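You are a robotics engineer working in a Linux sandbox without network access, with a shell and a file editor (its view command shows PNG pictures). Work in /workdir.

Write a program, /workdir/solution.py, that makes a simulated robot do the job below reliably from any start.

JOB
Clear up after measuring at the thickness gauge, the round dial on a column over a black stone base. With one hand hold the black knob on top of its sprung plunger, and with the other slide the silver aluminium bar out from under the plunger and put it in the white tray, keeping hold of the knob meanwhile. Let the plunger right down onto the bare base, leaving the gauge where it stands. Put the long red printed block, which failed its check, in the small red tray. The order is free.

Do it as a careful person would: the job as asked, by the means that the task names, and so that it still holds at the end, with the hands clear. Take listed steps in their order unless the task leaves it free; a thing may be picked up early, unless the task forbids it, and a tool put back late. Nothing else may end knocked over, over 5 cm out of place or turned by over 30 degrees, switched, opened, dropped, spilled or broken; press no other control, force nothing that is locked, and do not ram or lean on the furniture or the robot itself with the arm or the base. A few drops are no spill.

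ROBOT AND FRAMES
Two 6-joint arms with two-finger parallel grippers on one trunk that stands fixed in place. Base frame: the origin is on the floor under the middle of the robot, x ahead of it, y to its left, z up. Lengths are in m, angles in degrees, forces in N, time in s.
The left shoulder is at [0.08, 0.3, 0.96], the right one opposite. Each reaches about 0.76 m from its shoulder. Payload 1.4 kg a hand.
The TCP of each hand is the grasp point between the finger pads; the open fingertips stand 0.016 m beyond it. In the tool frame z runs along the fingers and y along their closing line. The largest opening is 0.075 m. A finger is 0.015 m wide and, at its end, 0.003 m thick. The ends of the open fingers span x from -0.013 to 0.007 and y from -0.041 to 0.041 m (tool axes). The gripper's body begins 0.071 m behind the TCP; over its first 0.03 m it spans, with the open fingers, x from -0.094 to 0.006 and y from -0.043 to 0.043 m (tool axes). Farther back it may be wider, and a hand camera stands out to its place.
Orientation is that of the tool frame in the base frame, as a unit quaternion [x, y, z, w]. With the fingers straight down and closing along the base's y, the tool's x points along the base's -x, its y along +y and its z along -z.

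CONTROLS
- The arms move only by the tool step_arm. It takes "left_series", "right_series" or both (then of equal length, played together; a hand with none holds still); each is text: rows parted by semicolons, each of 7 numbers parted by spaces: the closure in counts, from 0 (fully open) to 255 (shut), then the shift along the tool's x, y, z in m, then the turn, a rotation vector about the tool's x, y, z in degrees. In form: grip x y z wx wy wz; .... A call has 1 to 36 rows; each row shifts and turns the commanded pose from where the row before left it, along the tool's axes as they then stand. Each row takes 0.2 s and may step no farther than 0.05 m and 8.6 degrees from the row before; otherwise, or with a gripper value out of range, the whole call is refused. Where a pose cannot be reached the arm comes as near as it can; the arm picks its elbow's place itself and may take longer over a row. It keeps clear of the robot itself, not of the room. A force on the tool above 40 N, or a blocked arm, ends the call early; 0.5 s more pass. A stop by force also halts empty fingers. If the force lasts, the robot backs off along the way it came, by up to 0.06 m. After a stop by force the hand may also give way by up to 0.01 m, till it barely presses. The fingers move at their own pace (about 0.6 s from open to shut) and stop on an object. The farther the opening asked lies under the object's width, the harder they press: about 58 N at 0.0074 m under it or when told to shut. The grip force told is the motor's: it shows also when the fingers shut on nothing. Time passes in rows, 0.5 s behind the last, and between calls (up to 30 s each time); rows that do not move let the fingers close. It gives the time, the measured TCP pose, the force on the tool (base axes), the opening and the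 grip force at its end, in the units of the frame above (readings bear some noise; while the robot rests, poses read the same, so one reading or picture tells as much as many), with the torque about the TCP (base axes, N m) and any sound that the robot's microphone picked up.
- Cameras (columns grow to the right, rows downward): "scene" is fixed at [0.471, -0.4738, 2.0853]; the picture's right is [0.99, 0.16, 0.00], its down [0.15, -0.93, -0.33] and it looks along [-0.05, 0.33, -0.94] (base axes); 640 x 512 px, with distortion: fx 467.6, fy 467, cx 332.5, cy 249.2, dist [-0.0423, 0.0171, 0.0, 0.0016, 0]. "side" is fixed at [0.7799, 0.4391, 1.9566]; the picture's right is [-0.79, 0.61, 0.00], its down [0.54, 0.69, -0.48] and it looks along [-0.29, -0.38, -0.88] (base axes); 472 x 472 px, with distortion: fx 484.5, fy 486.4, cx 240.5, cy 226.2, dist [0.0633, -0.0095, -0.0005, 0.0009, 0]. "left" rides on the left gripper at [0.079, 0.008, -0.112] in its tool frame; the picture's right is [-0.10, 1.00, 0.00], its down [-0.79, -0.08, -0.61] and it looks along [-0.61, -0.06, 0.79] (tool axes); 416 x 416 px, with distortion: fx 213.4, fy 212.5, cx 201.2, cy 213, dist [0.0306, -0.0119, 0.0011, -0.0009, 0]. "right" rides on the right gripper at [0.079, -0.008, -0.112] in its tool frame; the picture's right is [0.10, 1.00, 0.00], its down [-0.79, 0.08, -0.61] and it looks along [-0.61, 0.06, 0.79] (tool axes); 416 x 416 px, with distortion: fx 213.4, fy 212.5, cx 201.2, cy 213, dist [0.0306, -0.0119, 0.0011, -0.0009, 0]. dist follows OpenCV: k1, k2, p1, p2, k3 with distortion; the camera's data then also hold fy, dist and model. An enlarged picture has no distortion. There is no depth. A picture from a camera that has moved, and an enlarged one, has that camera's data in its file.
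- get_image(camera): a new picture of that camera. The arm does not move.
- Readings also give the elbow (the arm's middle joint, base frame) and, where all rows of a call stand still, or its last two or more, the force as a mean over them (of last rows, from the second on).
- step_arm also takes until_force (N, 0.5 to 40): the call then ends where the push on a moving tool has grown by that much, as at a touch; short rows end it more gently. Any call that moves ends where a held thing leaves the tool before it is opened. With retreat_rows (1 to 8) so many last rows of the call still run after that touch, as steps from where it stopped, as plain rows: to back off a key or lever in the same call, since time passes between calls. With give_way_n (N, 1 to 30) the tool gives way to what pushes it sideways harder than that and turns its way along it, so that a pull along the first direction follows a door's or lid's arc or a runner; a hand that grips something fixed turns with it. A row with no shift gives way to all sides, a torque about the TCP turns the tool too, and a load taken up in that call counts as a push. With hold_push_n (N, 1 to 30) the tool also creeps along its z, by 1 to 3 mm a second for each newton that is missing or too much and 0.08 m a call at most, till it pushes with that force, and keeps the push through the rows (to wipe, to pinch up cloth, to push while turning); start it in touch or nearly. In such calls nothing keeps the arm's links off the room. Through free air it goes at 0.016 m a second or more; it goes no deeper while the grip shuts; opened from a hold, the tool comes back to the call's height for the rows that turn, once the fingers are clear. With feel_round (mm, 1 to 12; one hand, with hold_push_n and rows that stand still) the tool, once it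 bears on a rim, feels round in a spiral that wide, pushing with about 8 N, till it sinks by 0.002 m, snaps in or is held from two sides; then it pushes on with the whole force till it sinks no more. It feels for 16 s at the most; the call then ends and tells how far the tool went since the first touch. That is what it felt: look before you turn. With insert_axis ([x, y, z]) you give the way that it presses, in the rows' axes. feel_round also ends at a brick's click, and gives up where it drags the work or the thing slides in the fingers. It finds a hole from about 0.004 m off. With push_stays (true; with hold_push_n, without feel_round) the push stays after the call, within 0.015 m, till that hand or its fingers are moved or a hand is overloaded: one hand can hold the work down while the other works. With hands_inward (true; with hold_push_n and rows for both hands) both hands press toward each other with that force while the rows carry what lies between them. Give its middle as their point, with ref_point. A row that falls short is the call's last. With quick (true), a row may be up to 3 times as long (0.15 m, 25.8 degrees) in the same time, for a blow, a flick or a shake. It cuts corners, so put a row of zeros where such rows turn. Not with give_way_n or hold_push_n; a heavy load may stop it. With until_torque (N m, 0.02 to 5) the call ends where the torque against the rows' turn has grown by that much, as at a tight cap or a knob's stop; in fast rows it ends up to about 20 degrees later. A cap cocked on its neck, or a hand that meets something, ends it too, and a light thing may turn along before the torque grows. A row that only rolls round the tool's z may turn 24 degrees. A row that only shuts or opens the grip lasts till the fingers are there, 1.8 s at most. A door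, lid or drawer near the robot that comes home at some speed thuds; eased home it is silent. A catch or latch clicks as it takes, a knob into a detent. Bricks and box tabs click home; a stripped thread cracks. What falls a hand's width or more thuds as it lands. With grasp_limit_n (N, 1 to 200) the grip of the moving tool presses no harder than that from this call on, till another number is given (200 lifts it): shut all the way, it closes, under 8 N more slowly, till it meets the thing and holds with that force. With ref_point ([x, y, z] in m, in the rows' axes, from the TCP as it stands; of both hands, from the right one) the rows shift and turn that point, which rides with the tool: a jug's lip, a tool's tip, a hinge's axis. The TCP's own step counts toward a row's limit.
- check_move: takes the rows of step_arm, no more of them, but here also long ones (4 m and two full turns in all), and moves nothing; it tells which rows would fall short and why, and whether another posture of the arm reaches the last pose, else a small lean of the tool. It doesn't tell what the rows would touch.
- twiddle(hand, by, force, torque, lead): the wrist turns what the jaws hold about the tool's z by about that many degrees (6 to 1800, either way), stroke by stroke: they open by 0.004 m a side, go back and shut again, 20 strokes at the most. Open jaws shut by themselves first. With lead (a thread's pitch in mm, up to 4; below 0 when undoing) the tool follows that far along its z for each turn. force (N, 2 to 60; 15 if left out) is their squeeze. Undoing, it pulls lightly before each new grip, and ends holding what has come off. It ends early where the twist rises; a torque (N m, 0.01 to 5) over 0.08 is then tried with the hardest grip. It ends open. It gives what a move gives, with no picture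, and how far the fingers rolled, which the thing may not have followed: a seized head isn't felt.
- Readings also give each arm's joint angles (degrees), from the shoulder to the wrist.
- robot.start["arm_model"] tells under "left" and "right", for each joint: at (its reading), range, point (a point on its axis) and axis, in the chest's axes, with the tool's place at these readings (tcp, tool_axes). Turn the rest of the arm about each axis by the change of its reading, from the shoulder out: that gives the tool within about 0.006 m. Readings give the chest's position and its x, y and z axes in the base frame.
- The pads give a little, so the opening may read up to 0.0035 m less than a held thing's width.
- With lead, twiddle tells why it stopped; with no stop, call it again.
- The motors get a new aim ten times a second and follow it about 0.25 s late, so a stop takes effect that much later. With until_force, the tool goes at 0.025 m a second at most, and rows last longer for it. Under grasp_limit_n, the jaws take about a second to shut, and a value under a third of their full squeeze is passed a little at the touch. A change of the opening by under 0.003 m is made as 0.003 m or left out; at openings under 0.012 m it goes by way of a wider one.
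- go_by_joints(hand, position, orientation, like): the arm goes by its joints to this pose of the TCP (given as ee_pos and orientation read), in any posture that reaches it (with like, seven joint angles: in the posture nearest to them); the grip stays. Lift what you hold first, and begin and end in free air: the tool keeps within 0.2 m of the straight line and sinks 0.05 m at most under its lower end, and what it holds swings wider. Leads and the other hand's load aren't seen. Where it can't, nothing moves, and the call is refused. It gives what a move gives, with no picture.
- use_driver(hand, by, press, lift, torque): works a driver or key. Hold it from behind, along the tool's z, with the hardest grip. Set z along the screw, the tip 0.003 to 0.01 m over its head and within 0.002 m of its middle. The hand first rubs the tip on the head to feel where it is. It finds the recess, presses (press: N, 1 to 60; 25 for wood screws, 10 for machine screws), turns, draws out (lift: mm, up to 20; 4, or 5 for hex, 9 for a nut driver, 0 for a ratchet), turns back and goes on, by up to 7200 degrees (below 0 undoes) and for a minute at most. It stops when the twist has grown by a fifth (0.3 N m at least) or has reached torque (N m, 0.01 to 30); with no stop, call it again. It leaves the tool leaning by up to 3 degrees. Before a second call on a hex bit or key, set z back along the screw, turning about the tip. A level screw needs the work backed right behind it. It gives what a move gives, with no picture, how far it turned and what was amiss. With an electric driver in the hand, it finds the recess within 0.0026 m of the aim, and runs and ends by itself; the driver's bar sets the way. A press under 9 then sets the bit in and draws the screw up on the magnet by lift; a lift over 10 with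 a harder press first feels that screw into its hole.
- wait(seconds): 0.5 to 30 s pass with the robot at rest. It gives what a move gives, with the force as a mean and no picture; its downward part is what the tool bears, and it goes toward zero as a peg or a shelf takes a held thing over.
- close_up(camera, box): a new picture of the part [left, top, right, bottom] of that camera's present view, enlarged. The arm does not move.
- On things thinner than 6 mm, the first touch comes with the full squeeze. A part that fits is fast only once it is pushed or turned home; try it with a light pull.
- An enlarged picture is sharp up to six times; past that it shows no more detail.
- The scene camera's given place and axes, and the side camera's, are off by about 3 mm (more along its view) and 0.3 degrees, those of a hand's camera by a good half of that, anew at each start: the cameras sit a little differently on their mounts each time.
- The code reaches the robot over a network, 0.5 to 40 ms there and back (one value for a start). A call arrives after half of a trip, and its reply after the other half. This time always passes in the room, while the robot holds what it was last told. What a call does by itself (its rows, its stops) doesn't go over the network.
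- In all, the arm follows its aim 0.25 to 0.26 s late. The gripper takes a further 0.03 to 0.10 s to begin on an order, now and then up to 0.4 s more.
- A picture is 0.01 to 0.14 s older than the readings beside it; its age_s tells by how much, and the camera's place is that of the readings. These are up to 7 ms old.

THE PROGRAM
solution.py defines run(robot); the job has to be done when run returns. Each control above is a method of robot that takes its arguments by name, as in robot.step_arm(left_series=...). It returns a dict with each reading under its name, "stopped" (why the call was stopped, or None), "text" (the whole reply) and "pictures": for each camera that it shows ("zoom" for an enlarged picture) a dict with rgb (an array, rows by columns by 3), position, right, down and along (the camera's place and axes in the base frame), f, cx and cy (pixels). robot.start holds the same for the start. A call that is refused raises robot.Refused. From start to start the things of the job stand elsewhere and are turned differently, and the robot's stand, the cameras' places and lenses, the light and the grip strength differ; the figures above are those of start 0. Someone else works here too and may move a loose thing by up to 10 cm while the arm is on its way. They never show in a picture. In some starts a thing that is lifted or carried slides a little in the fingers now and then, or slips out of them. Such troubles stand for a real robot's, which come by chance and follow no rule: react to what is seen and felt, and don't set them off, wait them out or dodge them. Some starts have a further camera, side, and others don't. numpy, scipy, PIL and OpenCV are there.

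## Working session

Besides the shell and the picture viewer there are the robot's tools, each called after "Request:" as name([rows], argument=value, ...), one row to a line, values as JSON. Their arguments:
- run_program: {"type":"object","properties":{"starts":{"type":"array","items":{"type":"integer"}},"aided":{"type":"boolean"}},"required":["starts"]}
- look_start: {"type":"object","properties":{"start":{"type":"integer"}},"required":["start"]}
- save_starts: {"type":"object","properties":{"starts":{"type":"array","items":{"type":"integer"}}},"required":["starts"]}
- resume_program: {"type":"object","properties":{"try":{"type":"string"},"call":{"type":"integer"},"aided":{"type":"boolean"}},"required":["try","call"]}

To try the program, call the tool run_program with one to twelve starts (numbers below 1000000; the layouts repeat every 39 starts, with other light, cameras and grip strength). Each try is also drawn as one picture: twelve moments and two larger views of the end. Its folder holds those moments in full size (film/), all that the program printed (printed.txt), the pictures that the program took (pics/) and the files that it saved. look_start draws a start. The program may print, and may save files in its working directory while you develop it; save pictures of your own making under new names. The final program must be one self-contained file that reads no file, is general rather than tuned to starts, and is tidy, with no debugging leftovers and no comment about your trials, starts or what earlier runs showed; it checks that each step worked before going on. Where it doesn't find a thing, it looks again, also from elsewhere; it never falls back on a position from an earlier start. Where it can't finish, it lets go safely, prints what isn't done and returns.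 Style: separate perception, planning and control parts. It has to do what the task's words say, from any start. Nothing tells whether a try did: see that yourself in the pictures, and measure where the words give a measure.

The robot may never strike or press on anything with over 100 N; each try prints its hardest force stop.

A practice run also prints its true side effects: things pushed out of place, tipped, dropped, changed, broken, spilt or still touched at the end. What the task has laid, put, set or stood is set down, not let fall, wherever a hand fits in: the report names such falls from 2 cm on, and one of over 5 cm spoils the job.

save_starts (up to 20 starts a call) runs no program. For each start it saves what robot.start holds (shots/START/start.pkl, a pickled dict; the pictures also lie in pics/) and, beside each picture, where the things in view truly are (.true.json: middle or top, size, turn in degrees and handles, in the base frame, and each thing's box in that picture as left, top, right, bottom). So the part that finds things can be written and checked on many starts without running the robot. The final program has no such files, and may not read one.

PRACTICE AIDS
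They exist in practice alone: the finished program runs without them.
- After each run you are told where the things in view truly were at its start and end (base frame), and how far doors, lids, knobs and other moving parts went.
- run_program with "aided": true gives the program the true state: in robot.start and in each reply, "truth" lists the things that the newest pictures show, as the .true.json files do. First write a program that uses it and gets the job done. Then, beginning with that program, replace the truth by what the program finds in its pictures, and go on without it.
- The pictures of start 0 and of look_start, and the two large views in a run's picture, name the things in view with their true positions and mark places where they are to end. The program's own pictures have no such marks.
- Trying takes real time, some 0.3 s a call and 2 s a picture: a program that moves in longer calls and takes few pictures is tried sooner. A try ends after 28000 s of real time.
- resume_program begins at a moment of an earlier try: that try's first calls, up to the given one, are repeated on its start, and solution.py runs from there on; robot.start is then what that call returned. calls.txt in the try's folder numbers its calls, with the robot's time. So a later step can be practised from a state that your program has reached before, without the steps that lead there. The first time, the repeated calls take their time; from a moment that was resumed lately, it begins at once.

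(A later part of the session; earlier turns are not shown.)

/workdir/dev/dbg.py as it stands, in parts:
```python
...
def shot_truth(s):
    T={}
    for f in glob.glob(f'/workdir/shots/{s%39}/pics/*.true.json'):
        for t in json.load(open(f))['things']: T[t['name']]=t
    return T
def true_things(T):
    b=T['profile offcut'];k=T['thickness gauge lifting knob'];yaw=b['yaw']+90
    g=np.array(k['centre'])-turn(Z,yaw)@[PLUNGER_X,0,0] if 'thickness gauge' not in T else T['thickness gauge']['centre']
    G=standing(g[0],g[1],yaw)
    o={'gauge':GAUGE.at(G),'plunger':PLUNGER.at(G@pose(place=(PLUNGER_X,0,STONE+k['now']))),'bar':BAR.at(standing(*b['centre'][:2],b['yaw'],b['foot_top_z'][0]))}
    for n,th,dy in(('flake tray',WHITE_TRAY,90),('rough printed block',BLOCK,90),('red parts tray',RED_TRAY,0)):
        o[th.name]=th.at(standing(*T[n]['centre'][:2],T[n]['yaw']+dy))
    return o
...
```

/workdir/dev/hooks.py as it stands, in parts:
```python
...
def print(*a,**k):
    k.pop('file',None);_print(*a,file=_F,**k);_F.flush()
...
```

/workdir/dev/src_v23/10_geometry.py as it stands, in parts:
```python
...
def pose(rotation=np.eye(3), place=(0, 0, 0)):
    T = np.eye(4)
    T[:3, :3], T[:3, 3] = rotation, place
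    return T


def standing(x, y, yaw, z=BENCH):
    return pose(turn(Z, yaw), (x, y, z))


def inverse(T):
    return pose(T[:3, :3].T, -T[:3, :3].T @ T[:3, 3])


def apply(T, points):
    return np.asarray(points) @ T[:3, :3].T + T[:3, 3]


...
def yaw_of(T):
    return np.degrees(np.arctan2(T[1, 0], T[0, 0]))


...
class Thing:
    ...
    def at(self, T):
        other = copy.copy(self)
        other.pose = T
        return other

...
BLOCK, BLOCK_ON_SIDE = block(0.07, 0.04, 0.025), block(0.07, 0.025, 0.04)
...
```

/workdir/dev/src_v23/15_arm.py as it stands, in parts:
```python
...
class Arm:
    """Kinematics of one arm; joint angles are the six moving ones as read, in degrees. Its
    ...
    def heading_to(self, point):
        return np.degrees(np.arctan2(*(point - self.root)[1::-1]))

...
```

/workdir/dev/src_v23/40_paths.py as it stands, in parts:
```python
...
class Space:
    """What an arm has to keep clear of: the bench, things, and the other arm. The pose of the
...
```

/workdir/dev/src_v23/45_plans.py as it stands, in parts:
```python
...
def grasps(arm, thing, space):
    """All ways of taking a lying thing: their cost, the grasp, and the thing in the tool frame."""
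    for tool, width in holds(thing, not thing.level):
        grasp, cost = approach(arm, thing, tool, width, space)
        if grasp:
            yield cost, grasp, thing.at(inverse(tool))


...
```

```bash
cd /workdir/dev; cat dbg.py; cat ../runs/066_start865/log.txt | head -60
```

```text
import sys,json,glob,pickle,time,os
import numpy as np,cv2
np.set_printoptions(precision=4,suppress=True,linewidth=170)
def source(upto='99'):
    return ''.join(open(f).read() for f in sorted(glob.glob('/workdir/dev/src/*.py')) if os.path.basename(f)[:2]<=upto)
exec(compile(source(),'solution_src','exec'),globals())
def loadpic(f):
    f=f.rsplit('.',1)[0] if f.endswith(('.png','.json')) else f
    d=json.load(open(f+'.json'));d['rgb']=cv2.imread(f+'.png')[:,:,::-1].copy();return Picture(d)
def draw(pic,things,blockers=(),scale=2,im=None,col=(0,255,0)):
    if im is None:
        im=pic.rgb[:,:,::-1].copy();im[pic.covered>0]=(im[pic.covered>0]*0.7+np.array([70,30,0])).astype(np.uint8)
        im=cv2.resize(im,None,fx=scale,fy=scale,interpolation=cv2.INTER_CUBIC)
    if things:
        uv=Fit(pic,things,[],blockers).linearised(np.zeros(0),4)[0]
        for u,v in (uv+0.5)*scale-0.5: cv2.circle(im,(int(round(u*16)),int(round(v*16))),int(8*scale),col,-1,cv2.LINE_AA,4)
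    return im
def grid(ims,cols,out,size=None):
    if size: ims=[cv2.resize(i,None,fx=size/max(i.shape[:2]),fy=size/max(i.shape[:2]),interpolation=cv2.INTER_AREA) for i in ims]
    h=max(i.shape[0] for i in ims);w=max(i.shape[1] for i in ims)
    ims=[np.pad(i,((0,h-i.shape[0]),(0,w-i.shape[1]),(0,0))) for i in ims]
    while len(ims)%cols: ims.append(np.zeros_like(ims[0]))
    cv2.imwrite(out,np.vstack([np.hstack(ims[i:i+cols]) for i in range(0,len(ims),cols)]))
def shot_truth(s):
    T={}
    for f in glob.glob(f'/workdir/shots/{s%39}/pics/*.true.json'):
        for t in json.load(open(f))['things']: T[t['name']]=t
    return T
def true_things(T):
    b=T['profile offcut'];k=T['thickness gauge lifting knob'];yaw=b['yaw']+90
    g=np.array(k['centre'])-turn(Z,yaw)@[PLUNGER_X,0,0] if 'thickness gauge' not in T else T['thickness gauge']['centre']
    G=standing(g[0],g[1],yaw)
    o={'gauge':GAUGE.at(G),'plunger':PLUNGER.at(G@pose(place=(PLUNGER_X,0,STONE+k['now']))),'bar':BAR.at(standing(*b['centre'][:2],b['yaw'],b['foot_top_z'][0]))}
    for n,th,dy in(('flake tray',WHITE_TRAY,90),('rough printed block',BLOCK,90),('red parts tray',RED_TRAY,0)):
        o[th.name]=th.at(standing(*T[n]['centre'][:2],T[n]['yaw']+dy))
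    return o
KINDS={k.name:k for k in(GAUGE,PLUNGER,BAR,BLOCK,WHITE_TRAY,RED_TRAY,FINGERS)}
def runlog(n):
    d=sorted(glob.glob('/workdir/runs/'+n+'*'))[-1];return pickle.load(open(d+'/log.pkl','rb'))
def fitpic(e):
    p=Picture(dict(rgb=cv2.imdecode(e['rgb'],1),position=e['eye'],right=e['axes'][0],down=e['axes'][1],along=e['axes'][2],f=e['f'],cx=e['centre'][0]+.5,cy=e['centre'][1]+.5));p.covered=cv2.imdecode(e['cov'],0);return p
th_=lambda l:[KINDS[n].at(T) for n,T in l]
def gam(im,g=0.6): return (255*(im/255.)**g).astype(np.uint8)
TN={'gauge':'thickness gauge','plunger':'thickness gauge lifting knob','bar':'profile offcut','white tray':'flake tray','block':'rough printed block','red tray':'red parts tray'}
def tru(e,name):
    for t in e['truth'] or []:
        if t['name']==TN[name]: return t
def refit(e,sub={}):
    g=lambda l:[sub.get(n,KINDS.get(n)).at(T) for n,T in l]
    return Fit(fitpic(e),g(e['start']),[Freedoms(*f) for f in e['fr']],g(e['bl'])).solved()cat: ../runs/066_start865/log.txt: No such file or directory
```

```bash
cd /workdir/dev; cat > m1.py <<'EOF'
from dbg import *
th=true_things(shot_truth(865))
for k,t in th.items(): print(k,t.middle,yaw_of(t.pose),t.size)
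bench=th['gauge'].pose@pose(place=-0.08*X)
blk=BLOCK.at(standing(0.684,-0.507,-144+90))
others=[t for k,t in th.items() if k!='block']
for side in('right','left'):
    arm=Arm(side);print(side,arm.root,arm.heading_to(blk.middle),np.linalg.norm((blk.middle-arm.root)[:2]))
    for nm,sp in(('all',Space(others,bench)),('none',Space([],bench))):
        g=list(grasps(arm,blk,sp));print(nm,len(g),sorted(round(c,1) for c,_,_ in g)[:6])
print('bench frame',apply(inverse(bench),blk.middle),[ (t.name,apply(inverse(bench),t.middle)) for t in others])
EOF
export OMP_NUM_THREADS=1; PYTHONPATH=.:$PYTHONPATH python m1.py; ls ../runs/066_start865 ../runs/066_start865/pics | head -40; cat ../runs/066_start865/calls.txt | head -40 | cut -c1-200
```

```text
gauge [ 0.53  -0.37   0.975] 0.0 [0.16 0.11 0.23]
plunger [ 0.497  -0.37    1.0265] 0.0 [0.022 0.022 0.214]
bar [ 0.502 -0.36   0.91 ] -90.0 [0.12 0.02 0.02]
white tray [ 0.656  -0.219   0.8798] -93.00000000000003 [0.13   0.11   0.0396]
block [ 0.665  -0.595   0.8725] -54.0 [0.07  0.04  0.025]
red tray [ 0.596 -0.72   0.873] -164.0 [0.08  0.056 0.026]
right [ 0.06 -0.3   0.96] -18.352270987792103 0.6574382100243339
all 0 []
none 6 [np.float64(1.8), np.float64(2.9), np.float64(3.3), np.float64(3.3), np.float64(3.7), np.float64(8.4)]
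left [0.06 0.3  0.96] -52.287578093415554 1.0201102881551583
all 0 []
none 0 []
bench frame [ 0.234  -0.137   0.0125] [('gauge', array([0.08 , 0.   , 0.115])), ('plunger', array([0.047 , 0.    , 0.1665])), ('bar', array([0.052, 0.01 , 0.05 ])), ('white tray', array([0.206 , 0.151 , 0.0198])), ('red tray', array([ 0.146, -0.35 ,  0.013]))]
../runs/066_start865:
calls.txt
film
film.png
pics
printed.txt
solution.py

../runs/066_start865/pics:
000_left.json
000_left.png
000_right.json
000_right.png
000_scene.json
000_scene.png
000_side.json
000_side.png
006_zoom.json
006_zoom.png
007_zoom.json
007_zoom.png
009_zoom.json
009_zoom.png
010_zoom.json
010_zoom.png
011_zoom.json
011_zoom.png
012_zoom.json
012_zoom.png
013_zoom.json
013_zoom.png
014_zoom.json
014_zoom.png
016_zoom.json
016_zoom.png
017_zoom.json
017_zoom.png
018_zoom.json
018_zoom.png
019_zoom.json
1 2.2 s step_arm
2 5.5 s step_arm
3 8.7 s step_arm
4 9.7 s step_arm
5 9.8 s close_up
6 12.5 s close_up
7 13.1 s close_up
8 14.8 s close_up
9 15.1 s close_up
10 16.4 s close_up
11 16.9 s close_up
12 19.2 s close_up
13 19.7 s close_up
14 20.3 s close_up
15 20.8 s close_up
16 21.2 s close_up
17 24.6 s step_arm
18 31.4 s step_arm
19 31.5 s close_up
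20 31.6 s close_up
21 34.4 s wait
22 34.4 s close_up
23 35.7 s step_arm
24 37.2 s step_arm
25 38.3 s close_up
26 63.5 s close_up
27 78.1 s close_up
28 87.2 s step_arm
29 88.2 s step_arm
30 88.2 s close_up
31 88.5 s close_up
32 88.8 s close_up
33 89.9 s close_up
34 90.4 s close_up
35 90.8 s close_up
36 91.6 s close_up
37 92.1 s close_up
38 92.5 s close_up
39 92.9 s close_up
40 93.7 s close_up
```

```bash
cd /workdir/dev; cat src/10_geometry.py
```

```text
"""Clears up at the thickness gauge: the red block goes into the red tray; then one hand holds the
plunger's knob while the other slides the bar out and lays it in the white tray, and the plunger is
let down onto the base.

Geometry    poses, the shapes of the things and the arms' kinematics.
Perception  fits those shapes to the edges in pictures. The fixed cameras find the things; a hand's
            camera measures where the hand truly is beside them, and how its load sits.
Planning    free paths, grasps, ways into a tray, and where to bring a tray that is too far off.
Control     moves the soft arms in short corrected steps, and checks each skill as it goes.

Lengths are in m and angles in degrees; a pose is a 4 x 4 matrix, in the base frame unless said otherwise.
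"""

import collections
import contextlib
import copy
import itertools

import cv2
import numpy as np
from scipy.spatial.transform import Rotation

# ======================================================================================
# Geometry: poses, solids and the shapes of the things
# ======================================================================================

BENCH = 0.86                       # height of the bench top
X, Y, Z = np.eye(3)


def turn(axis, degrees):
    """Rotation matrix about a unit axis."""
    return cv2.Rodrigues(np.radians(degrees) * np.asarray(axis, float))[0]


def pose(rotation=np.eye(3), place=(0, 0, 0)):
    T = np.eye(4)
    T[:3, :3], T[:3, 3] = rotation, place
    return T


def standing(x, y, yaw, z=BENCH):
    return pose(turn(Z, yaw), (x, y, z))


def inverse(T):
    return pose(T[:3, :3].T, -T[:3, :3].T @ T[:3, 3])


def apply(T, points):
    return np.asarray(points) @ T[:3, :3].T + T[:3, 3]


def shifted(T, shift):
    return pose(T[:3, :3], T[:3, 3] + shift)


def swivel(point, degrees, axis=Z):
    """A turn about a line through a point, by default the upright one."""
    rotation = turn(axis, degrees)
    return pose(rotation, point - rotation @ point)


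def yaw_of(T):
    return np.degrees(np.arctan2(T[1, 0], T[0, 0]))


def difference(A, B):
    """The shift (m) and the rotation vector (degrees) that lead from A to B, in base axes."""
    spin = Rotation.from_matrix(B[:3, :3] @ A[:3, :3].T).as_rotvec()
    return B[:3, 3] - A[:3, 3], np.degrees(spin)


def apart(A, B):
    shift, spin = difference(A, B)
    return np.linalg.norm(shift), np.linalg.norm(spin)


def moved(T, shift, spin):
    return pose(turn(spin, 1) @ T[:3, :3], T[:3, 3] + shift)


def between(A, B, share):
    shift, spin = difference(A, B)
    return moved(A, share * shift, share * spin)


def along_line(a, b, spacing):
    """Evenly spread points on a line, each with the line's direction."""
    a, b = np.asarray(a, float), np.asarray(b, float)
    length = np.linalg.norm(b - a)
    count = max(1, int(length / spacing))
    points = a + np.outer((np.arange(count) + 0.5) / count, b - a)
    return np.hstack([points, np.tile((b - a) / length, (count, 1))])


def along_outline(half_x, half_y, radius, z, spacing):
    """Points and directions round a level rectangle with rounded corners (or a circle)."""
    samples = []
    cx, cy = half_x - radius, half_y - radius
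    centres = np.array([(cx, cy, z), (-cx, cy, z), (-cx, -cy, z), (cx, -cy, z)])
    count = max(1, int(radius * np.pi / 2 / spacing))
    for k in range(4):
        angle = (k + (np.arange(count) + 0.5) / count) * np.pi / 2
        out = np.stack([np.cos(angle), np.sin(angle), 0 * angle], 1)
        samples.append(np.hstack([centres[k] + radius * out, np.cross(Z, out)]))
        side = radius * turn(Z, 90 * (k + 1))[:, 0]
        a, b = centres[k] + side, centres[(k + 1) % 4] + side
        if np.linalg.norm(b - a) > spacing:
            samples.append(along_line(a, b, spacing))
    return np.vstack(samples)


class Box:
    """A box, given by its extents in the frame of its thing, or in a frame set in that."""

    def __init__(self, x, y, z, drawn=True, frame=np.eye(4)):
        extent = np.array([x, y, z], float)
        self.frame = frame @ pose(place=extent.mean(1))
        self.half = (extent[:, 1] - extent[:, 0]) / 2
        self.drawn = drawn

    def corners(self):
        return apply(self.frame, self.half * list(itertools.product((-1, 1), repeat=3)))

    def excess(self, p):
        return np.abs(p) - self.half

    def distance(self, points):
        over = self.excess(apply(inverse(self.frame), points))
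        return np.linalg.norm(np.maximum(over, 0), axis=1) + np.minimum(over.max(1), 0)

    def passage(self, eye, rays, half):
        """Where rays from the eye enter and leave, as shares of their length."""
        a, b = (-half - eye) / rays, (half - eye) / rays
        return np.minimum(a, b).max(1), np.maximum(a, b).min(1)

    def hides(self, eye, points):
        to_own = inverse(self.frame)
        eye = apply(to_own, eye)
        rays = apply(to_own, points) - eye + 1e-9
        enter, leave = self.passage(eye, rays, np.maximum(self.half - 0.0003, 0.0002))
        return (enter < leave) & (enter < 1) & (leave > 0)

    def own_edges(self, eye, spacing):
        lines = []
        for axis in range(3):
            for signs in itertools.product((-1, 1), repeat=2):
                middle = np.insert(signs, axis, 0) * self.half
                reach = np.eye(3)[axis] * max(self.half[axis] - 0.0015, 0.0005)
                lines.append(along_line(middle - reach, middle + reach, spacing))
        return np.vstack(lines)

    def edges(self, eye, spacing):
        own = self.own_edges(apply(inverse(self.frame), eye), spacing)
        return np.hstack([apply(self.frame, own[:, :3]), own[:, 3:] @ self.frame[:3, :3].T])


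class Cylinder(Box):
    """A cylinder, upright unless it is given another rotation."""

    def __init__(self, centre, radius, length, rotation=np.eye(3)):
        self.frame = pose(rotation, centre)
        self.half = np.array([radius, radius, length / 2])
        self.drawn = True

    def excess(self, p):
        return np.stack([np.hypot(p[:, 0], p[:, 1]), np.abs(p[:, 2])], 1) - self.half[1:]

    def passage(self, eye, rays, half):
        enter, leave = super().passage(eye, rays, half)
        a, b = (rays[:, :2] ** 2).sum(1), rays[:, :2] @ eye[:2]
        root = np.sqrt(np.maximum(b * b - a * (eye[:2] @ eye[:2] - half[0] ** 2), 0))
        return np.maximum(enter, (-b - root) / a), np.minimum(leave, (-b + root) / a)

    def own_edges(self, eye, spacing):
        radius, _, end = self.half
        lines = [along_outline(radius, radius, radius, z, spacing) for z in (-end, end)]
        away = np.hypot(eye[0], eye[1])
        if away > radius:
            for sign in (-1, 1):
                angle = np.arctan2(eye[1], eye[0]) + sign * np.arccos(radius / away)
                at = radius * np.array([np.cos(angle), np.sin(angle), 0])
                lines.append(along_line(at - end * Z, at + end * Z, spacing))
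        return np.vstack(lines)


class Wire(Box):
    """A line through some points; it shows, but hides nothing."""

    def __init__(self, points):
        self.frame, self.points, self.drawn = pose(), points, True

    def hides(self, eye, points):
        return np.zeros(len(points), bool)

    def own_edges(self, eye, spacing):
        return np.vstack([along_line(a, b, spacing) for a, b in zip(self.points, self.points[1:])])


class Fillet:
    """A rounded edge that runs level round a rectangle with rounded corners."""

    def __init__(self, half_x, half_y, rounding, z, radius):
        self.outline, self.radius = (half_x - radius, half_y - radius, rounding - radius, z), radius

    def edges(self, eye, spacing):
        line = along_outline(*self.outline, spacing)
        aside = np.cross(line[:, 3:], line[:, :3] - eye)
        aside = np.pad(self.radius * aside / np.linalg.norm(aside, axis=1, keepdims=True), ((0, 0), (0, 3)))
        return np.vstack([line + aside, line - aside]) if self.radius else line


class Flanks:
    """The upright silhouettes of a wall that runs round a rectangle with rounded corners."""

    def __init__(self, half_x, half_y, rounding, low, high):
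        self.ring, self.rise = along_outline(half_x, half_y, rounding, low, 0.001)[:, :3], (high - low) * Z

    def edges(self, eye, spacing):
        rays = self.ring - eye
        bearing = np.arctan2(rays @ np.cross(Z, eye), -rays[:, :2] @ eye[:2])
        return np.vstack([along_line(at, at + self.rise, spacing)
                          for at in self.ring[[bearing.argmin(), bearing.argmax()]]])


class Thing:
    """Solids and further visible outlines, with a pose whose origin is the middle of the foot.
    A tray also has points within its walls."""

    def __init__(self, name, colour, size, solids, outlines=(), walls=()):
        self.name, self.colour, self.size = name, colour, np.array(size)
        self.solids, self.outlines, self.walls = solids, list(outlines), walls
        self.pose = None

    def at(self, T):
        other = copy.copy(self)
        other.pose = T
        return other

    @property
    def middle(self):
        return apply(self.pose, self.size[2] / 2 * Z)

    @property
    def level(self):
        return bool(self.pose[2, 2] > np.cos(np.radians(6)))

    def resting(self, z=BENCH):
        """The thing as it would lie on a level surface right under it."""
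        return self.at(standing(*self.middle[:2], yaw_of(self.pose), z))

    def tipped(self, axis, degrees):
        """The thing turned about one of its own axes, with its lowest corner as high as before."""
        other = self.at(swivel(self.middle, degrees, self.pose[:3, :3] @ axis) @ self.pose)
        return other.at(shifted(other.pose, (self.corners()[:, 2].min() - other.corners()[:, 2].min()) * Z))

    def corners(self):
        return apply(self.pose, np.vstack([solid.corners() for solid in self.solids]))

    def distance(self, points):
        own = apply(inverse(self.pose), points)
        return np.min([solid.distance(own) for solid in self.solids], axis=0)

    def hides(self, eye, points):
        to_own = inverse(self.pose)
        eye, own = apply(to_own, eye), apply(to_own, points)
        return np.any([solid.hides(eye, own) for solid in self.solids], axis=0)

    def edges(self, eye, spacing):
        """Points on all edges that could show from the eye, and the edges' directions there."""
        eye = apply(inverse(self.pose), eye)
        parts = [solid for solid in self.solids if solid.drawn] + self.outlines
        own = np.vstack([part.edges(eye, spacing) for part in parts])
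        return apply(self.pose, own[:, :3]), own[:, 3:] @ self.pose[:3, :3].T


def lies_in(thing, tray):
    """Whether a thing lies flat on the floor of a tray."""
    own = apply(inverse(tray.pose), thing.corners())
    return (np.abs(own[:, :2]) < tray.size[:2] / 2 + 0.002).all() and own[:, 2].max() < thing.size[2] + 0.01


def bedded(thing, tray):
    """A thing as it would lie flat on the floor of a tray, as near as can be to where it is."""
    own = inverse(tray.pose) @ thing.resting().pose
    play = np.maximum(tray.size[:2] / 2 - TRAY_WALL - np.abs(own[:2, :2]) @ thing.size[:2] / 2, 0)
    return thing.at(tray.pose @ pose(own[:3, :3], (*np.clip(own[:2, 3], -play, play), TRAY_FLOOR)))


def overlap(things, others):
    """How deep the walls of trays reach into any of the things."""
    return max([0, *(-thing.distance(apply(tray.pose, tray.walls)).min() for tray in things + others
                     for thing in things if len(tray.walls) and not len(thing.walls))])


def is_over(thing, other):
    """Whether the middle of a thing is over the footprint of another."""
    return bool((np.abs(apply(inverse(other.pose), thing.middle)[:2]) < other.size[:2] / 2).all())


def lies_on(thing, other):
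    return thing.level and is_over(thing, other)


def bearers(thing, others):
    """The nearest of the others, in a list, if the thing lies on or in it, or leans against it."""
    points = thing.edges(Z, 0.008)[0]
    under = [other for other in others if is_over(thing, other)]
    nearest = sorted(others, key=lambda other: other.distance(points).min())
    return (under or ([] if thing.level else nearest))[:1]


def tray(name, colour, size, wall, rounding, foot, floor_shows):
    a, b, height = size[0] / 2, size[1] / 2, size[2]
    upright = (foot, height - wall / 4)
    solids = [Box((foot - a, a - foot), (foot - b, b - foot), (0, TRAY_FLOOR), False)]
    ring = np.array([(a, rounding - b), (a, b - rounding), (a - rounding, b), (rounding - a, b)])
    ring = np.vstack([ring, -ring])
    for start, (dx, dy) in zip(ring, np.roll(ring, -1, 0) - ring):
        frame = standing(*start, np.degrees(np.arctan2(dy, dx)), 0)
        solids.append(Box((0, np.hypot(dx, dy)), (0, wall), upright, False, frame))
    outlines = [Fillet(a, b, rounding, height - wall / 2, wall / 2), Fillet(a, b, rounding, foot, foot),
                Flanks(a, b, rounding, *upright)]
    if floor_shows:
        outlines.append(Fillet(a - wall, b - wall, rounding - wall, TRAY_FLOOR, 0))
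    walls = [along_outline(a - wall / 2, b - wall / 2, rounding - wall / 2, z, 0.008)[:, :3]
             for z in (height / 2, height - wall / 2)]
    return Thing(name, colour, size, solids, outlines, np.vstack(walls))


def block(length, width, height):
    solid = Box((-length / 2, length / 2), (-width / 2, width / 2), (0, height))
    return Thing("block", "red", (length, width, height), [solid])


def slotted_bar(length, width):
    """A square bar with a tapering slot along each side."""
    end, half = length / 2, width / 2
    side = half * np.array([(0, -1, 1), (0, -0.355, 1), (0, -0.2, 0.7), (0, 0.2, 0.7), (0, 0.355, 1)])
    profile = np.vstack([side @ turn(X, 90 * k) for k in range(4)]) + half * Z
    outlines = [Wire(np.vstack([profile, profile[:1]]) + x * X) for x in (-end, end)]
    outlines += [Wire([point - end * X, point + end * X]) for k, point in enumerate(profile) if k % 5 not in (2, 3)]
    return Thing("bar", "pale", (length, width, width), [Box((-end, end), (-half, half), (0, width), False)], outlines)


# The gauge's x points from the dial's face to the column. Its plunger is a thing of its
# own, with the origin under the foot.
STONE = 0.04                       # height of the gauge's base
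PLUNGER_X = -0.033
KNOB_HEIGHT = 0.2045               # of the knob's middle over the plunger's foot
KNOB_WIDTH = 0.022
GAUGE = Thing("gauge", "black", (0.16, 0.11, 0.23), [
    Box((-0.08, 0.08), (-0.055, 0.055), (0, STONE)),
    Cylinder((0.056, 0, 0.135), 0.009, 0.19),                             # column
    Box((-0.021, 0.07), (-0.013, 0.013), (0.152, 0.1715)),                # arm
    Box((0.014, 0.046), (-0.011, 0.011), (0.17, 0.184), False),           # power switch
    Cylinder((-0.034, 0, 0.16), 0.0382, 0.026, turn(Y, 90)),              # dial
    Box((-0.0478, -0.047), (-0.0265, 0.0265), (0.16, 0.182)),             # display
    Box((-0.053, -0.047), (-0.009, 0.009), (0.137, 0.149), False)])       # zero button
PLUNGER = Thing("plunger", "black", (KNOB_WIDTH, KNOB_WIDTH, 0.214), [
    Cylinder((0, 0, 0.0015), 0.004, 0.003),
    Cylinder((0, 0, 0.1), 0.0023, 0.192),
    Cylinder((0, 0, KNOB_HEIGHT), 0.0109, 0.018)])
BAR = slotted_bar(0.12, 0.02)
BLOCK, BLOCK_ON_SIDE = block(0.07, 0.04, 0.025), block(0.07, 0.025, 0.04)
TRAY_WALL, TRAY_FLOOR = 0.0023, 0.003
WHITE_TRAY = tray("white tray", "pale", (0.13, 0.11, 0.0396), 0.0018, 0.0098, 0.0023, False)
RED_TRAY = tray("red tray", "red", (0.08, 0.056, 0.026), TRAY_WALL, 0.0057, 0.0022, True)


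def stances(kind):
    """The shapes that a thing has as it lies on one or another of its faces."""
    return [BLOCK, BLOCK_ON_SIDE] if kind.name == BLOCK.name else [kind]


def brim(thing):
    """The height of a thing; of the gauge, that of its base."""
    return min(thing.size[2], STONE)
```

```bash
cd /workdir/dev; cat src/15_arm.py src/40_paths.py src/50_control.py
```

```text
# ======================================================================================
# Geometry: the arms
# ======================================================================================

JOINT_LOW = np.array([-148, -88, 15, -88, 2, -118.0])          # the elbow's: just short of straight
JOINT_HIGH = np.array([173, 118, 175, 88, 178, 118.0])
UPPER_ARM, FOREARM, WRIST = np.array([0, 0, 0.264]), np.array([0.245, 0, 0.06]), np.array([0.074, 0, 0])
SHOULDER_OFFSET = 0.02
WRIST_TO_TCP = np.array([0.044, 0, 0.1663])
LEVEL_TOOL = np.array([[0, 0, 1.0], [0, 1, 0], [-1, 0, 0]])    # fingers ahead, camera below
OPEN = 0.075
PAD = np.array([-0.002, 0, 0.008])                             # middle of the fingers' ends

# A finger's outline in the tool frame: x, z and its thickness there.
FINGER = 0.001 * np.array([(-9, 16, 3), (6, 16, 3), (7, 0, 5.5), (8, -10, 8), (9, -25, 15), (12, -42, 18),
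                           (10, -70, 20), (-40, -70, 20), (-90, -70, 12), (-88, -55, 10), (-64, -45, 9),
                           (-44, -31, 7), (-31, -18, 5), (-16, 6, 4)])
# The rest of the hand as spheres in the tool frame: x, y, z and radius.
PALM = 0.001 * np.array([(x, y, -82, 12) for x in (-83, -50, -17) for y in (-40, -14, 14, 40)]
                        + [(-44, 0, z, 32) for z in (-112, -138, -166)] + [(-86, 0, -105, 17)])
CAMERA_STALK = 0.001 * np.array([(x, 0, -123, 12) for x in (0, 20, 40, 60)]
                                + [(90, y, -123, 16) for y in (-9, 9)])
# The open fingers as a hand's camera sees them.
SILHOUETTE = 0.001 * np.array([(4.9, 52, -25.6), (5.6, 45, -10.5), (5.7, 40.1, 15.8), (5.3, 37.7, 15.6),
                               (-5, 37.6, 15.6), (-15.9, 37.8, 4.4), (-32.7, 38.4, -18.1)])
FINGERS = Thing("fingers", "black", (0, 0, 0), [Wire(SILHOUETTE * (1, side, 1)) for side in (-1, 1)])


def tool_rotation(heading, pitch, roll=0.0):
    """Fingers pointing along a compass heading, pitched down from the level, and rolled."""
    return turn(Z, heading) @ turn(Y, pitch) @ turn(X, roll) @ LEVEL_TOOL


def heading_and_pitch(T):
    """Of a tool whose fingers close along a level line."""
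    ahead = np.cross(T[:3, 1], Z)
    return np.degrees([np.arctan2(ahead[1], ahead[0]), np.arctan2(-T[2, 2], T[:3, 2] @ ahead)])


def backed(T, distance):
    """A pose of such a tool moved level, against its heading."""
    return shifted(T, distance * np.cross(Z, T[:3, 1]))


def finger_points(outline, opening, side):
    """The inner and outer face of one finger in the tool frame."""
    x, z, thickness = outline.T
    return np.vstack([np.stack([x, side * (opening / 2 + out * thickness), z], 1) for out in (0, 1)])


def as_spheres(points):
    return np.pad(points, ((0, 0), (0, 1)))


def hand_spheres(opening, spacing=0.009, padding=0.0):
    """The hand in the tool frame; the padding goes round all of it but the fingers."""
    rim = np.vstack([np.linspace(a, b, int(np.hypot(*(b - a)[:2]) / spacing) + 1, endpoint=False)
                     for a, b in zip(FINGER, np.roll(FINGER, -1, 0))])
    fingers = np.vstack([finger_points(rim, opening, side) for side in (-1, 1)])
    return np.vstack([as_spheres(fingers), np.vstack([PALM, CAMERA_STALK]) + (0, 0, 0, padding)])


def carried(T, spheres):
    return np.hstack([apply(T, spheres[:, :3]), spheres[:, 3:]])


class Arm:
    """Kinematics of one arm; joint angles are the six moving ones as read, in degrees. Its
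    errors are the six joints' offsets, a shift of the whole arm and a turn of the tool."""

    def __init__(self, side, errors=np.zeros(12)):
        self.side, self.errors = side, errors
        self.mirror = -1 if side == "left" else 1
        self.root = np.array([0.06, -0.3 * self.mirror, 0.96]) + errors[6:9]
        self.skew = turn(errors[9:], 1)

    def links(self, q):
        """Shoulder, elbow, the wrist's two joints, the wrist motor's axis, and the tool's pose."""
        q = q + self.errors[:6]
        R = turn(Z, self.mirror * q[0])
        shoulder = self.root + SHOULDER_OFFSET * R[:, 0]
        elbow = shoulder + R @ turn(Y, q[1]) @ UPPER_ARM
        bend = elbow + R @ turn(Y, q[1] + q[2] - 90) @ FOREARM
        R = R @ turn(Y, q[1] + q[2] + q[3] - 90)
        wrist = bend + R @ WRIST
        tool = R @ turn(Z, self.mirror * (90 - q[4])) @ turn(X, self.mirror * q[5]) @ LEVEL_TOOL
        return shoulder, elbow, bend, wrist, R[:, 2], pose(tool @ self.skew, wrist + tool @ WRIST_TO_TCP)

    def tool(self, q):
        return self.links(q)[-1]

    def joints(self, T):
        """The joint angles for a pose of the tool; where the arm is too short, the elbow's is out of range."""
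        tool = T[:3, :3] @ self.skew.T
        wrist = T[:3, 3] - tool @ WRIST_TO_TCP - self.root
        heading = np.degrees(np.arctan2(wrist[1], wrist[0]))
        N = turn(Z, -heading) @ tool @ LEVEL_TOOL.T
        pitch, swing = np.arctan2(-N[2, 0], N[0, 0]), np.arcsin(np.clip(N[1, 0], -1, 1))
        out = np.hypot(*wrist[:2]) - SHOULDER_OFFSET - WRIST[0] * np.cos(pitch)
        up = wrist[2] + WRIST[0] * np.sin(pitch)
        a, b = np.linalg.norm(UPPER_ARM), np.linalg.norm(FOREARM)
        cosine = (out * out + up * up - a * a - b * b) / (2 * a * b)
        fold = np.arccos(np.clip(cosine, -1, 1)) - max(cosine - 1, 0)
        lean = np.arctan2(out, up) - np.arctan2(b * np.sin(fold), a + b * np.cos(fold))
        elbow = fold + np.arctan2(FOREARM[2], FOREARM[0])
        q = np.degrees([0, lean, elbow, pitch - lean - elbow + np.pi / 2, np.pi / 2 - self.mirror * swing,
                        self.mirror * np.arctan2(-N[1, 2], N[1, 1])])
        q[0] = self.mirror * heading
        return q - self.errors[:6]

    def link_angles(self, q):
        """The angles at which the links truly stand while the motors read q."""
        return Arm(self.side).joints(self.tool(q))

    def nudged(self, q, goal, weights, steps):
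        """Joint angles near q that bring the tool closer to a goal. The weights rate what it
        misses the goal by, the steps are changes of the joints that count as much."""
        def miss(angles):
            return weights @ np.concatenate(difference(self.tool(angles), goal))

        now = miss(q)
        slopes = np.array([(now - miss(q + 0.1 * step)) / 0.1 for step in np.diag(steps)]).T
        return q + steps * np.linalg.solve(slopes.T @ slopes + np.eye(6), slopes.T @ now)

    def heading_to(self, point):
        return np.degrees(np.arctan2(*(point - self.root)[1::-1]))

    def link_spheres(self, q):
        """Spheres round the arm from the shoulder to the wrist."""
        shoulder, elbow, bend, wrist, motor, _ = self.links(q)
        centres = np.vstack([np.linspace(shoulder, elbow, 6), np.linspace(elbow, bend, 7)[1:],
                             (bend + wrist) / 2, wrist + 0.056 * motor])
        return np.hstack([centres, np.array([[0.045] * 4 + [0.055] * 4 + [0.042] * 4 + [0.042, 0.04]]).T])

    def spheres(self, q, hand):
        """Spheres round the whole arm; hand holds those of the hand, in the tool frame."""
        return np.vstack([carried(self.tool(q), hand), self.link_spheres(q)])


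def joint_room(q):
    """Degrees left to the nearest end of a joint's range."""
    return -np.inf if q is None else min((q - JOINT_LOW).min(), (JOINT_HIGH - q).min())


# ======================================================================================
# Planning: free space and paths
# ======================================================================================

REST = np.array([0, -15, 110, 55, 90, 0.0])
LEAST_REACH = 0.24                 # of the TCP from the shoulder, where the hand is level with the robot's chest
LINK_MARGIN = 0.012                # by which the links, which no camera watches, may be nearer to a thing than thought
# In the frame of the bench's front edge: the bench, and the room behind the strip that is worked
# on, which is left to small parts and to machines.
WORK_STRIP = 0.29
FURNITURE = Thing("furniture", None, (3, 3, 0), [Box((0, 1), (-1.2, 1.2), (-BENCH, 0))])
BACK_OF_BENCH = Thing("back of the bench", None, (3, 3, 0), [
    Box((WORK_STRIP, 1), (-1.2, 1.2), (0, 0.045)), Box((0.4, 1), (-1.2, 1.2), (0, 0.5))])


class Space:
    """What an arm has to keep clear of: the bench, things, and the other arm. The pose of the
    bench's front edge may still be unknown."""

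    def __init__(self, things, bench, other=None):
        self.things, self.bench = things, bench
        self.fixed = [] if bench is None else [FURNITURE.at(bench), BACK_OF_BENCH.at(bench)]
        self.other = None if other is None else other[other[:, 3] > 0]

    def including(self, thing):
        return Space(self.things + [thing], self.bench, self.other)

    def raised(self, height):
        """The same, with the things also standing higher up."""
        higher = [thing.at(shifted(thing.pose, height * Z)) for thing in self.things]
        return Space(self.things + higher, self.bench, self.other)

    def gaps(self, spheres, margin=0.0):
        """How far each sphere is from anything; from the things on the bench, less a margin."""
        centres, radii = spheres[:, :3], spheres[:, 3]
        gaps = np.min([thing.distance(centres) for thing in self.fixed] or [centres[:, 2] - BENCH], axis=0)
        for thing in self.things:
            near = np.linalg.norm(centres - thing.middle, axis=1) < np.linalg.norm(thing.size) / 2 + 0.1
            if near.any():
                gaps[near] = np.minimum(gaps[near], thing.distance(centres[near]) - margin)
        if self.other is not None:
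            spans = np.linalg.norm(centres[:, None] - self.other[:, :3], axis=2) - self.other[:, 3]
            gaps = np.minimum(gaps, spans.min(1))
        return gaps - radii

    def link_gap(self, links):
        return self.gaps(links[3:], LINK_MARGIN).min()

    def clearance(self, arm, q, hand):
        """The least distance of the arm from anything, its own upper links included."""
        own, links = np.split(arm.spheres(q, hand), [len(hand)])
        spans = np.linalg.norm(own[:, None, :3] - links[:11, :3], axis=2) - links[:11, 3] - own[:, 3:]
        return min(self.gaps(own).min(), self.link_gap(links), spans.min() + 0.03)


def at_rest(swing):
    """The arm drawn back, with its first joint at this angle."""
    return REST + (swing, 0, 0, 0, 0, 0)


def passable(arm, ends, hand, space, margin):
    """A test for the postures on a way: they keep the margin, or less where they are near an
    end that itself lies closer to things."""
    gaps = [(arm.tool(q), space.clearance(arm, q, hand)) for q in ends]

    def allowed(q):
        if joint_room(q) < min(1.5, *map(joint_room, ends)):
            return False
        T = arm.tool(q)
        least = min(margin, *(0.7 * gap - 0.001 + 0.12 * apart(T, end)[0] for end, gap in gaps))
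        return space.clearance(arm, q, hand) >= least

    return allowed


def find_path(arm, start, goal, hand, space, margin):
    """Corner points of a free path in joint space, or None."""
    allowed = passable(arm, (start, goal), hand, space, margin)

    def free(a, b):
        count = int(np.abs((b - a) * (1, 1, 1, 0.6, 0.5, 0.3)).max() / 1.5) + 2
        shares = np.linspace(0, 1, count + 1)[1:-1]
        return all(allowed(a + (b - a) * share) for share in shares[np.argsort(np.abs(shares - 0.5))])

    def length(*corners):
        return sum(np.linalg.norm((b - a) * (1, 1, 1, 0.5, 0.4, 0.25)) for a, b in zip(corners, corners[1:]))

    if free(start, goal):
        return [start, goal]
    random = np.random.default_rng(0)
    vias = [REST]
    for _ in range(400):
        share = np.clip(random.uniform(-0.3, 1.3), 0, 1)
        scatter = random.standard_normal(6) * (15, 20, 20, 20, 15, 15) * random.random()
        vias.append(np.clip(start + (goal - start) * share + scatter, JOINT_LOW + 4, JOINT_HIGH - 4))
    first, last = [], []
    for via in sorted(filter(allowed, vias), key=lambda via: length(start, via, goal))[:120]:
        onward, back = free(via, goal), free(start, via)
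        if onward and back:
            return [start, via, goal]
        first += [via] * back
        last += [via] * onward
    for a, b in sorted(itertools.product(first, last), key=lambda pair: length(start, *pair, goal))[:80]:
        if free(a, b):
            return [start, a, b, goal]
    return None


def any_path(arm, start, goal, hand, space):
    """A free path, if need be a narrow one or one on which the arm is first drawn back; or None."""
    for stops in ((start, goal), (start, at_rest(start[0]), at_rest(goal[0]), goal)):
        legs = [find_path(arm, a, b, hand, space, 0.03) or find_path(arm, a, b, hand, space, 0.012)
                for a, b in zip(stops, stops[1:])]
        if all(legs):
            return [start] + [q for leg in legs for q in leg[1:]]
    return None


def low_path(arm, start, goal, hand, space, margin=0.012):
    """A path on which the TCP goes straight, arching no higher than it has to, or None."""
    allowed = passable(arm, (start, goal), hand, space, margin)
    a, b = arm.tool(start)[:3, 3], arm.tool(goal)[:3, 3]
    shares = np.linspace(0, 1, int(np.abs(goal - start).max() / 2) + 8)[1:-1]
    for arch in (0, 0.01, 0.02, 0.035, 0.06):
        path = [arm.joints(pose(arm.tool(start + (goal - start) * share)[:3, :3],
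                                a + (b - a) * share + arch * np.sin(np.pi * share) ** 0.6 * Z)) for share in shares]
        if all(map(allowed, path)):
            return [start, *path, goal]
    return None


def level_path(arm, start, goal, hand, space):
    """A path on which the tool keeps its slant: aside, in toward the shoulder, round, and likewise
    out again; or None. As a load may sag, it does not pass low over things; if it has to, it keeps
    as far in as the robot's body allows."""
    def leg(q, other, reach, allowed):
        for swing in np.sign(q[0] - other[0]) * np.arange(0, 21, 4):
            aside = q + (swing, -2, 0, 2, 0, 0)
            T = arm.tool(aside)
            out = (T[:3, 3] - arm.root) * (1, 1, 0)
            inward = straight_path(arm, aside, shifted(T, min(reach / np.linalg.norm(out) - 1, 0) * out + 0.03 * Z), 24)
            path = inward and [*np.linspace(q, aside, 12, endpoint=False), *inward]
            if path and all(map(allowed, path)):
                return path
        return None

    inmost_first = np.linspace(LEAST_REACH, 0.42, 10)
    for room, reaches in ((space.raised(0.04), inmost_first[::-1]), (space, inmost_first)):
        allowed = passable(arm, (start, goal), hand, room, 0.025)
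        for reach in reaches:
            first, last = leg(start, goal, reach, allowed), leg(goal, start, reach, allowed)
            if first and last and all(map(allowed, np.linspace(first[-1], last[-1], 40))):
                return first + last[::-1]
    return None


def straight_path(arm, start, goal, steps=8):
    """A path on which the tool goes straight to a pose, or None."""
    first = arm.tool(start)
    path = [arm.joints(between(first, goal, share)) for share in np.linspace(0, 1, steps + 1)[1:]]
    return [start, *path] if min(map(joint_room, path)) > min(0, joint_room(start) - 1) else None


def way_out(arm, start, hand, space):
    """A short path that leads from among the things, upward if nothing is in the way."""
    T = arm.tool(start)
    back = np.cross(Z, T[:3, 1])

    def room(path):
        return sum(min(space.clearance(arm, q, hand), 0.015) for q in path)

    shifts = (0.035 * Z, 0.035 * Z + 0.012 * back, -0.05 * T[:3, 2], 0.05 * back + 0.005 * Z)
    paths = [straight_path(arm, start, shifted(T, shift)) for shift in shifts]
    swings = ((0, -4, 0, 0, 0, 0), (-5, -1, 0, 0, 0, 0), (5, -1, 0, 0, 0, 0), (0, -11, 17, -6, 0, 0))
    paths += [list(np.linspace(start, start + swing, 9)) for swing in swings]
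    return max(filter(None, paths), key=room)


def eased(arm, path, pace):
    """Postures along a path, at most pace (m) apart at the tool, starting and ending softly."""
    fine = np.vstack([np.linspace(a, b, int(np.abs(b - a).max() / 3) + 1, endpoint=False)
                      for a, b in zip(path, path[1:])] + [path[-1]])
    poses = [arm.tool(q) for q in fine]
    spans = np.array(list(itertools.starmap(apart, zip(poses, poses[1:])))) / (pace, 170 * pace)
    spans = np.maximum(spans.max(1), np.abs(np.diff(fine, axis=0)).max(1) / (250 * pace))
    effort = np.concatenate([[0], np.cumsum(spans + 1e-6)])
    for count in itertools.count(1):
        speed = np.minimum(np.minimum(np.arange(count) + 1, count - np.arange(count)) / 3, 1)
        if speed.sum() >= effort[-1]:
            marks = np.cumsum(speed) / speed.sum() * effort[-1]
            return np.array([np.interp(marks, effort, angles) for angles in fine.T]).T


# ======================================================================================
# Control: moving the arms and working the fingers
# ======================================================================================

ROWS_PER_CALL = 36
TRAVEL, CARRY, SLOW = 0.04, 0.025, 0.01                        # paces, in m a row
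CREEP = 0.006                                                  # m between two readings
FRICTION_LAG = np.array([0.1, 0.55, 0.25, 0.2, 0.15, 0.15])    # degrees that a joint trails by
MOST_SAG = 3.0                                                 # degrees; bounds the push when blocked
FINE_STEPS = np.array([0.5, 0.2, 0.4, 0.6, 0.6, 0.6])          # the shoulder sticks: spare it
OFFSET_PACE = 0.8                                              # degrees a row; see Hand.paced
READING_WEIGHTS = np.diag([1 / 0.0001] * 3 + [1 / 0.07] * 3)


class Setback(Exception):
    """A step did not work out."""


class OutOfReach(Setback):
    """A thing cannot be got into its tray where that stands."""


class Lost(Setback):
    """No camera finds a thing, from anywhere."""


def strictness(T, along, across, up, angle=1.5):
    """Weights for missing a pose, from what may be missed along the hand's heading, along its
    closing line and upward (m), and in angle (degrees)."""
    axes = np.array([np.cross(T[:3, 1], Z) / along, T[:3, 1] / across, Z / up])
    return np.block([[axes, np.zeros((3, 3))], [np.zeros((3, 3)), np.eye(3) / angle]])


class Hand:
    """One arm with its gripper. Poses are true ones, as far as the calibration knows them."""

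    def __init__(self, rig, side):
        self.rig, self.side = rig, side
        self.nominal = Arm(side)
        self.read()
        self.first_pose = self.read_pose
        self.calibration = Calibration(side, self.joints)
        self.closure, self.load = 0, None                      # load: a thing, in the tool frame
        self.restart()

    def read(self):
        readings = self.rig.readings
        rotation = Rotation.from_quat(readings[self.side + "_orientation"]).as_matrix()
        self.read_pose = pose(rotation, readings[self.side + "_ee_pos"])
        rounded = np.delete(readings[self.side + "_joint angles"], 2)
        self.joints = self.nominal.nudged(rounded, self.read_pose, READING_WEIGHTS, np.full(6, 0.1))
        self.opening = readings[self.side + "_grip_width"]

    def restart(self):
        """Takes the place where the arm stands for the one that it was told."""
        self.aim, self.order, self.sag, self.way = self.read_pose, self.joints, np.zeros(6), np.zeros(6)

    @property
    def arm(self):
        return self.calibration.arm

    @property
    def pose(self):
        return self.arm.tool(self.joints)

    @property
    def held(self):
        return self.load.at(self.pose @ self.load.pose)

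    def shape(self):
        """Spheres round the hand and its load, in the tool frame."""
        spheres = hand_spheres(self.opening)
        return np.vstack([spheres, as_spheres(self.load.edges(Z, 0.008)[0])]) if self.load else spheres

    def spheres(self):
        return self.arm.spheres(self.joints, self.shape())

    def send(self, aims, **options):
        """Gives whether the robot has taken all the aims; it gives up one that is out of its reach."""
        for first in range(0, len(aims), ROWS_PER_CALL):
            batch, rows = aims[first:first + ROWS_PER_CALL], []
            for last, aim in zip([self.aim, *batch], batch):
                step = inverse(last) @ aim
                spin = np.degrees(Rotation.from_matrix(step[:3, :3]).as_rotvec())
                rows.append("%d %.5f %.5f %.5f %.3f %.3f %.3f" % (self.closure, *step[:3, 3], *spin))
            self.rig.step(**{self.side + "_series": ";".join(rows)}, **options)
            if any(name.startswith(self.side + " hand out of reach") for name in self.rig.readings):
                self.restart()
                return False
            self.aim = batch[-1]
        return True

    def paced(self, postures):
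        """Puts in further postures where the offsets between links and motors change quickly, as
        they do near a stretched elbow: they follow slowly, and till then the tool is astray."""
        postures = [self.joints, *postures]
        changes = np.abs(np.diff([self.arm.link_angles(q) - q for q in postures], axis=0)).max(1)
        return np.vstack([np.linspace(a, b, int(change / OFFSET_PACE) + 2)[1:]
                          for a, b, change in zip(postures, postures[1:], changes)])

    def follow(self, postures):
        """Goes through postures. Each joint is told to go farther than it is meant to, by its
        friction and by what it has been seen to sag."""
        orders, last = [], self.joints
        for q in self.paced(postures):
            turning = np.abs(q - last) > 0.1
            self.way, last = np.where(turning, np.sign(q - last), self.way), np.where(turning, q, last)
            orders.append(np.clip(q + self.sag + FRICTION_LAG * self.way, JOINT_LOW, JOINT_HIGH))
        if self.send([self.nominal.tool(order) for order in [(self.order + orders[0]) / 2, *orders]]):
            self.order = orders[-1]
            seen = self.order - self.joints - FRICTION_LAG * self.way
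            self.sag = np.clip(self.sag + 0.7 * (seen - self.sag), -MOST_SAG, MOST_SAG)

    def move(self, path, pace):
        if path is None:
            raise Setback(f"the {self.side} arm has no free way")
        self.follow(eased(self.arm, path, pace))
        if apart(self.pose, self.arm.tool(path[-1]))[0] > 0.04:
            raise Setback(f"the {self.side} arm falls short")

    def glide(self, goal, pace=SLOW):
        self.move(straight_path(self.arm, self.joints, goal), pace)

    def miss(self, goal, weights):
        return np.abs(weights @ np.concatenate(difference(self.pose, goal))).max()

    def settle(self, goal, weights, tries=8):
        """Corrects the pose in small steps until it is within the weights of the goal."""
        for _ in range(tries):
            if self.miss(goal, weights) <= 1:
                break
            self.follow([self.arm.nudged(self.joints, goal, weights, FINE_STEPS)])

    def creep(self, goal, weights, tries=4):
        """Goes straight to a goal in short steps, each of which makes up for the last one's miss."""
        distance, angle = apart(self.pose, goal)
        path = straight_path(self.arm, self.joints, goal, round(max(distance / CREEP, angle / 3, 1)))
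        if path is None:
            raise Setback(f"the {self.side} arm does not reach that far")
        for last, q in zip(path, path[1:]):
            self.follow([self.arm.nudged(self.joints + q - last, self.arm.tool(q), weights, FINE_STEPS)])
        self.settle(goal, weights, tries)

    def relax(self, sag):
        """Stops pushing on what blocks the arm, given the sag that it had while it was free."""
        self.sag = sag
        self.follow([self.joints])

    def open(self, opening=OPEN):
        self.closure, self.load = int(round(255 * (1 - min(opening / OPEN, 1)))), None
        self.send([self.aim] * 2)

    def shut(self, force):
        self.closure = 255
        self.send([self.aim] * 3, grasp_limit_n=force)

    def grips(self, width, slack=0.004):
        return self.closure == 255 and -0.005 < self.opening - width < slack


class Rig:
    """The robot with its latest readings."""

    def __init__(self, robot):
        self.robot, self.readings = robot, robot.start
        self.hands = {side: Hand(self, side) for side in ("left", "right")}

    def other(self, hand):
        return self.hands["left" if hand.side == "right" else "right"]

    def note(self, readings):
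        self.readings = readings
        for hand in self.hands.values():
            hand.read()

    def wait(self, seconds):
        self.note(self.robot.wait(seconds=seconds))

    def step(self, **arguments):
        """Calls step_arm. After a stop, both arms are told to stay where they stand."""
        try:
            self.note(self.robot.step_arm(**arguments))
        except self.robot.Refused as refusal:
            raise Setback(f"a move was refused: {refusal}") from None
        if self.readings["stopped"]:
            for hand in self.hands.values():
                hand.restart()
            raise Setback(f"a move ended early ({self.readings['stopped']})")
```

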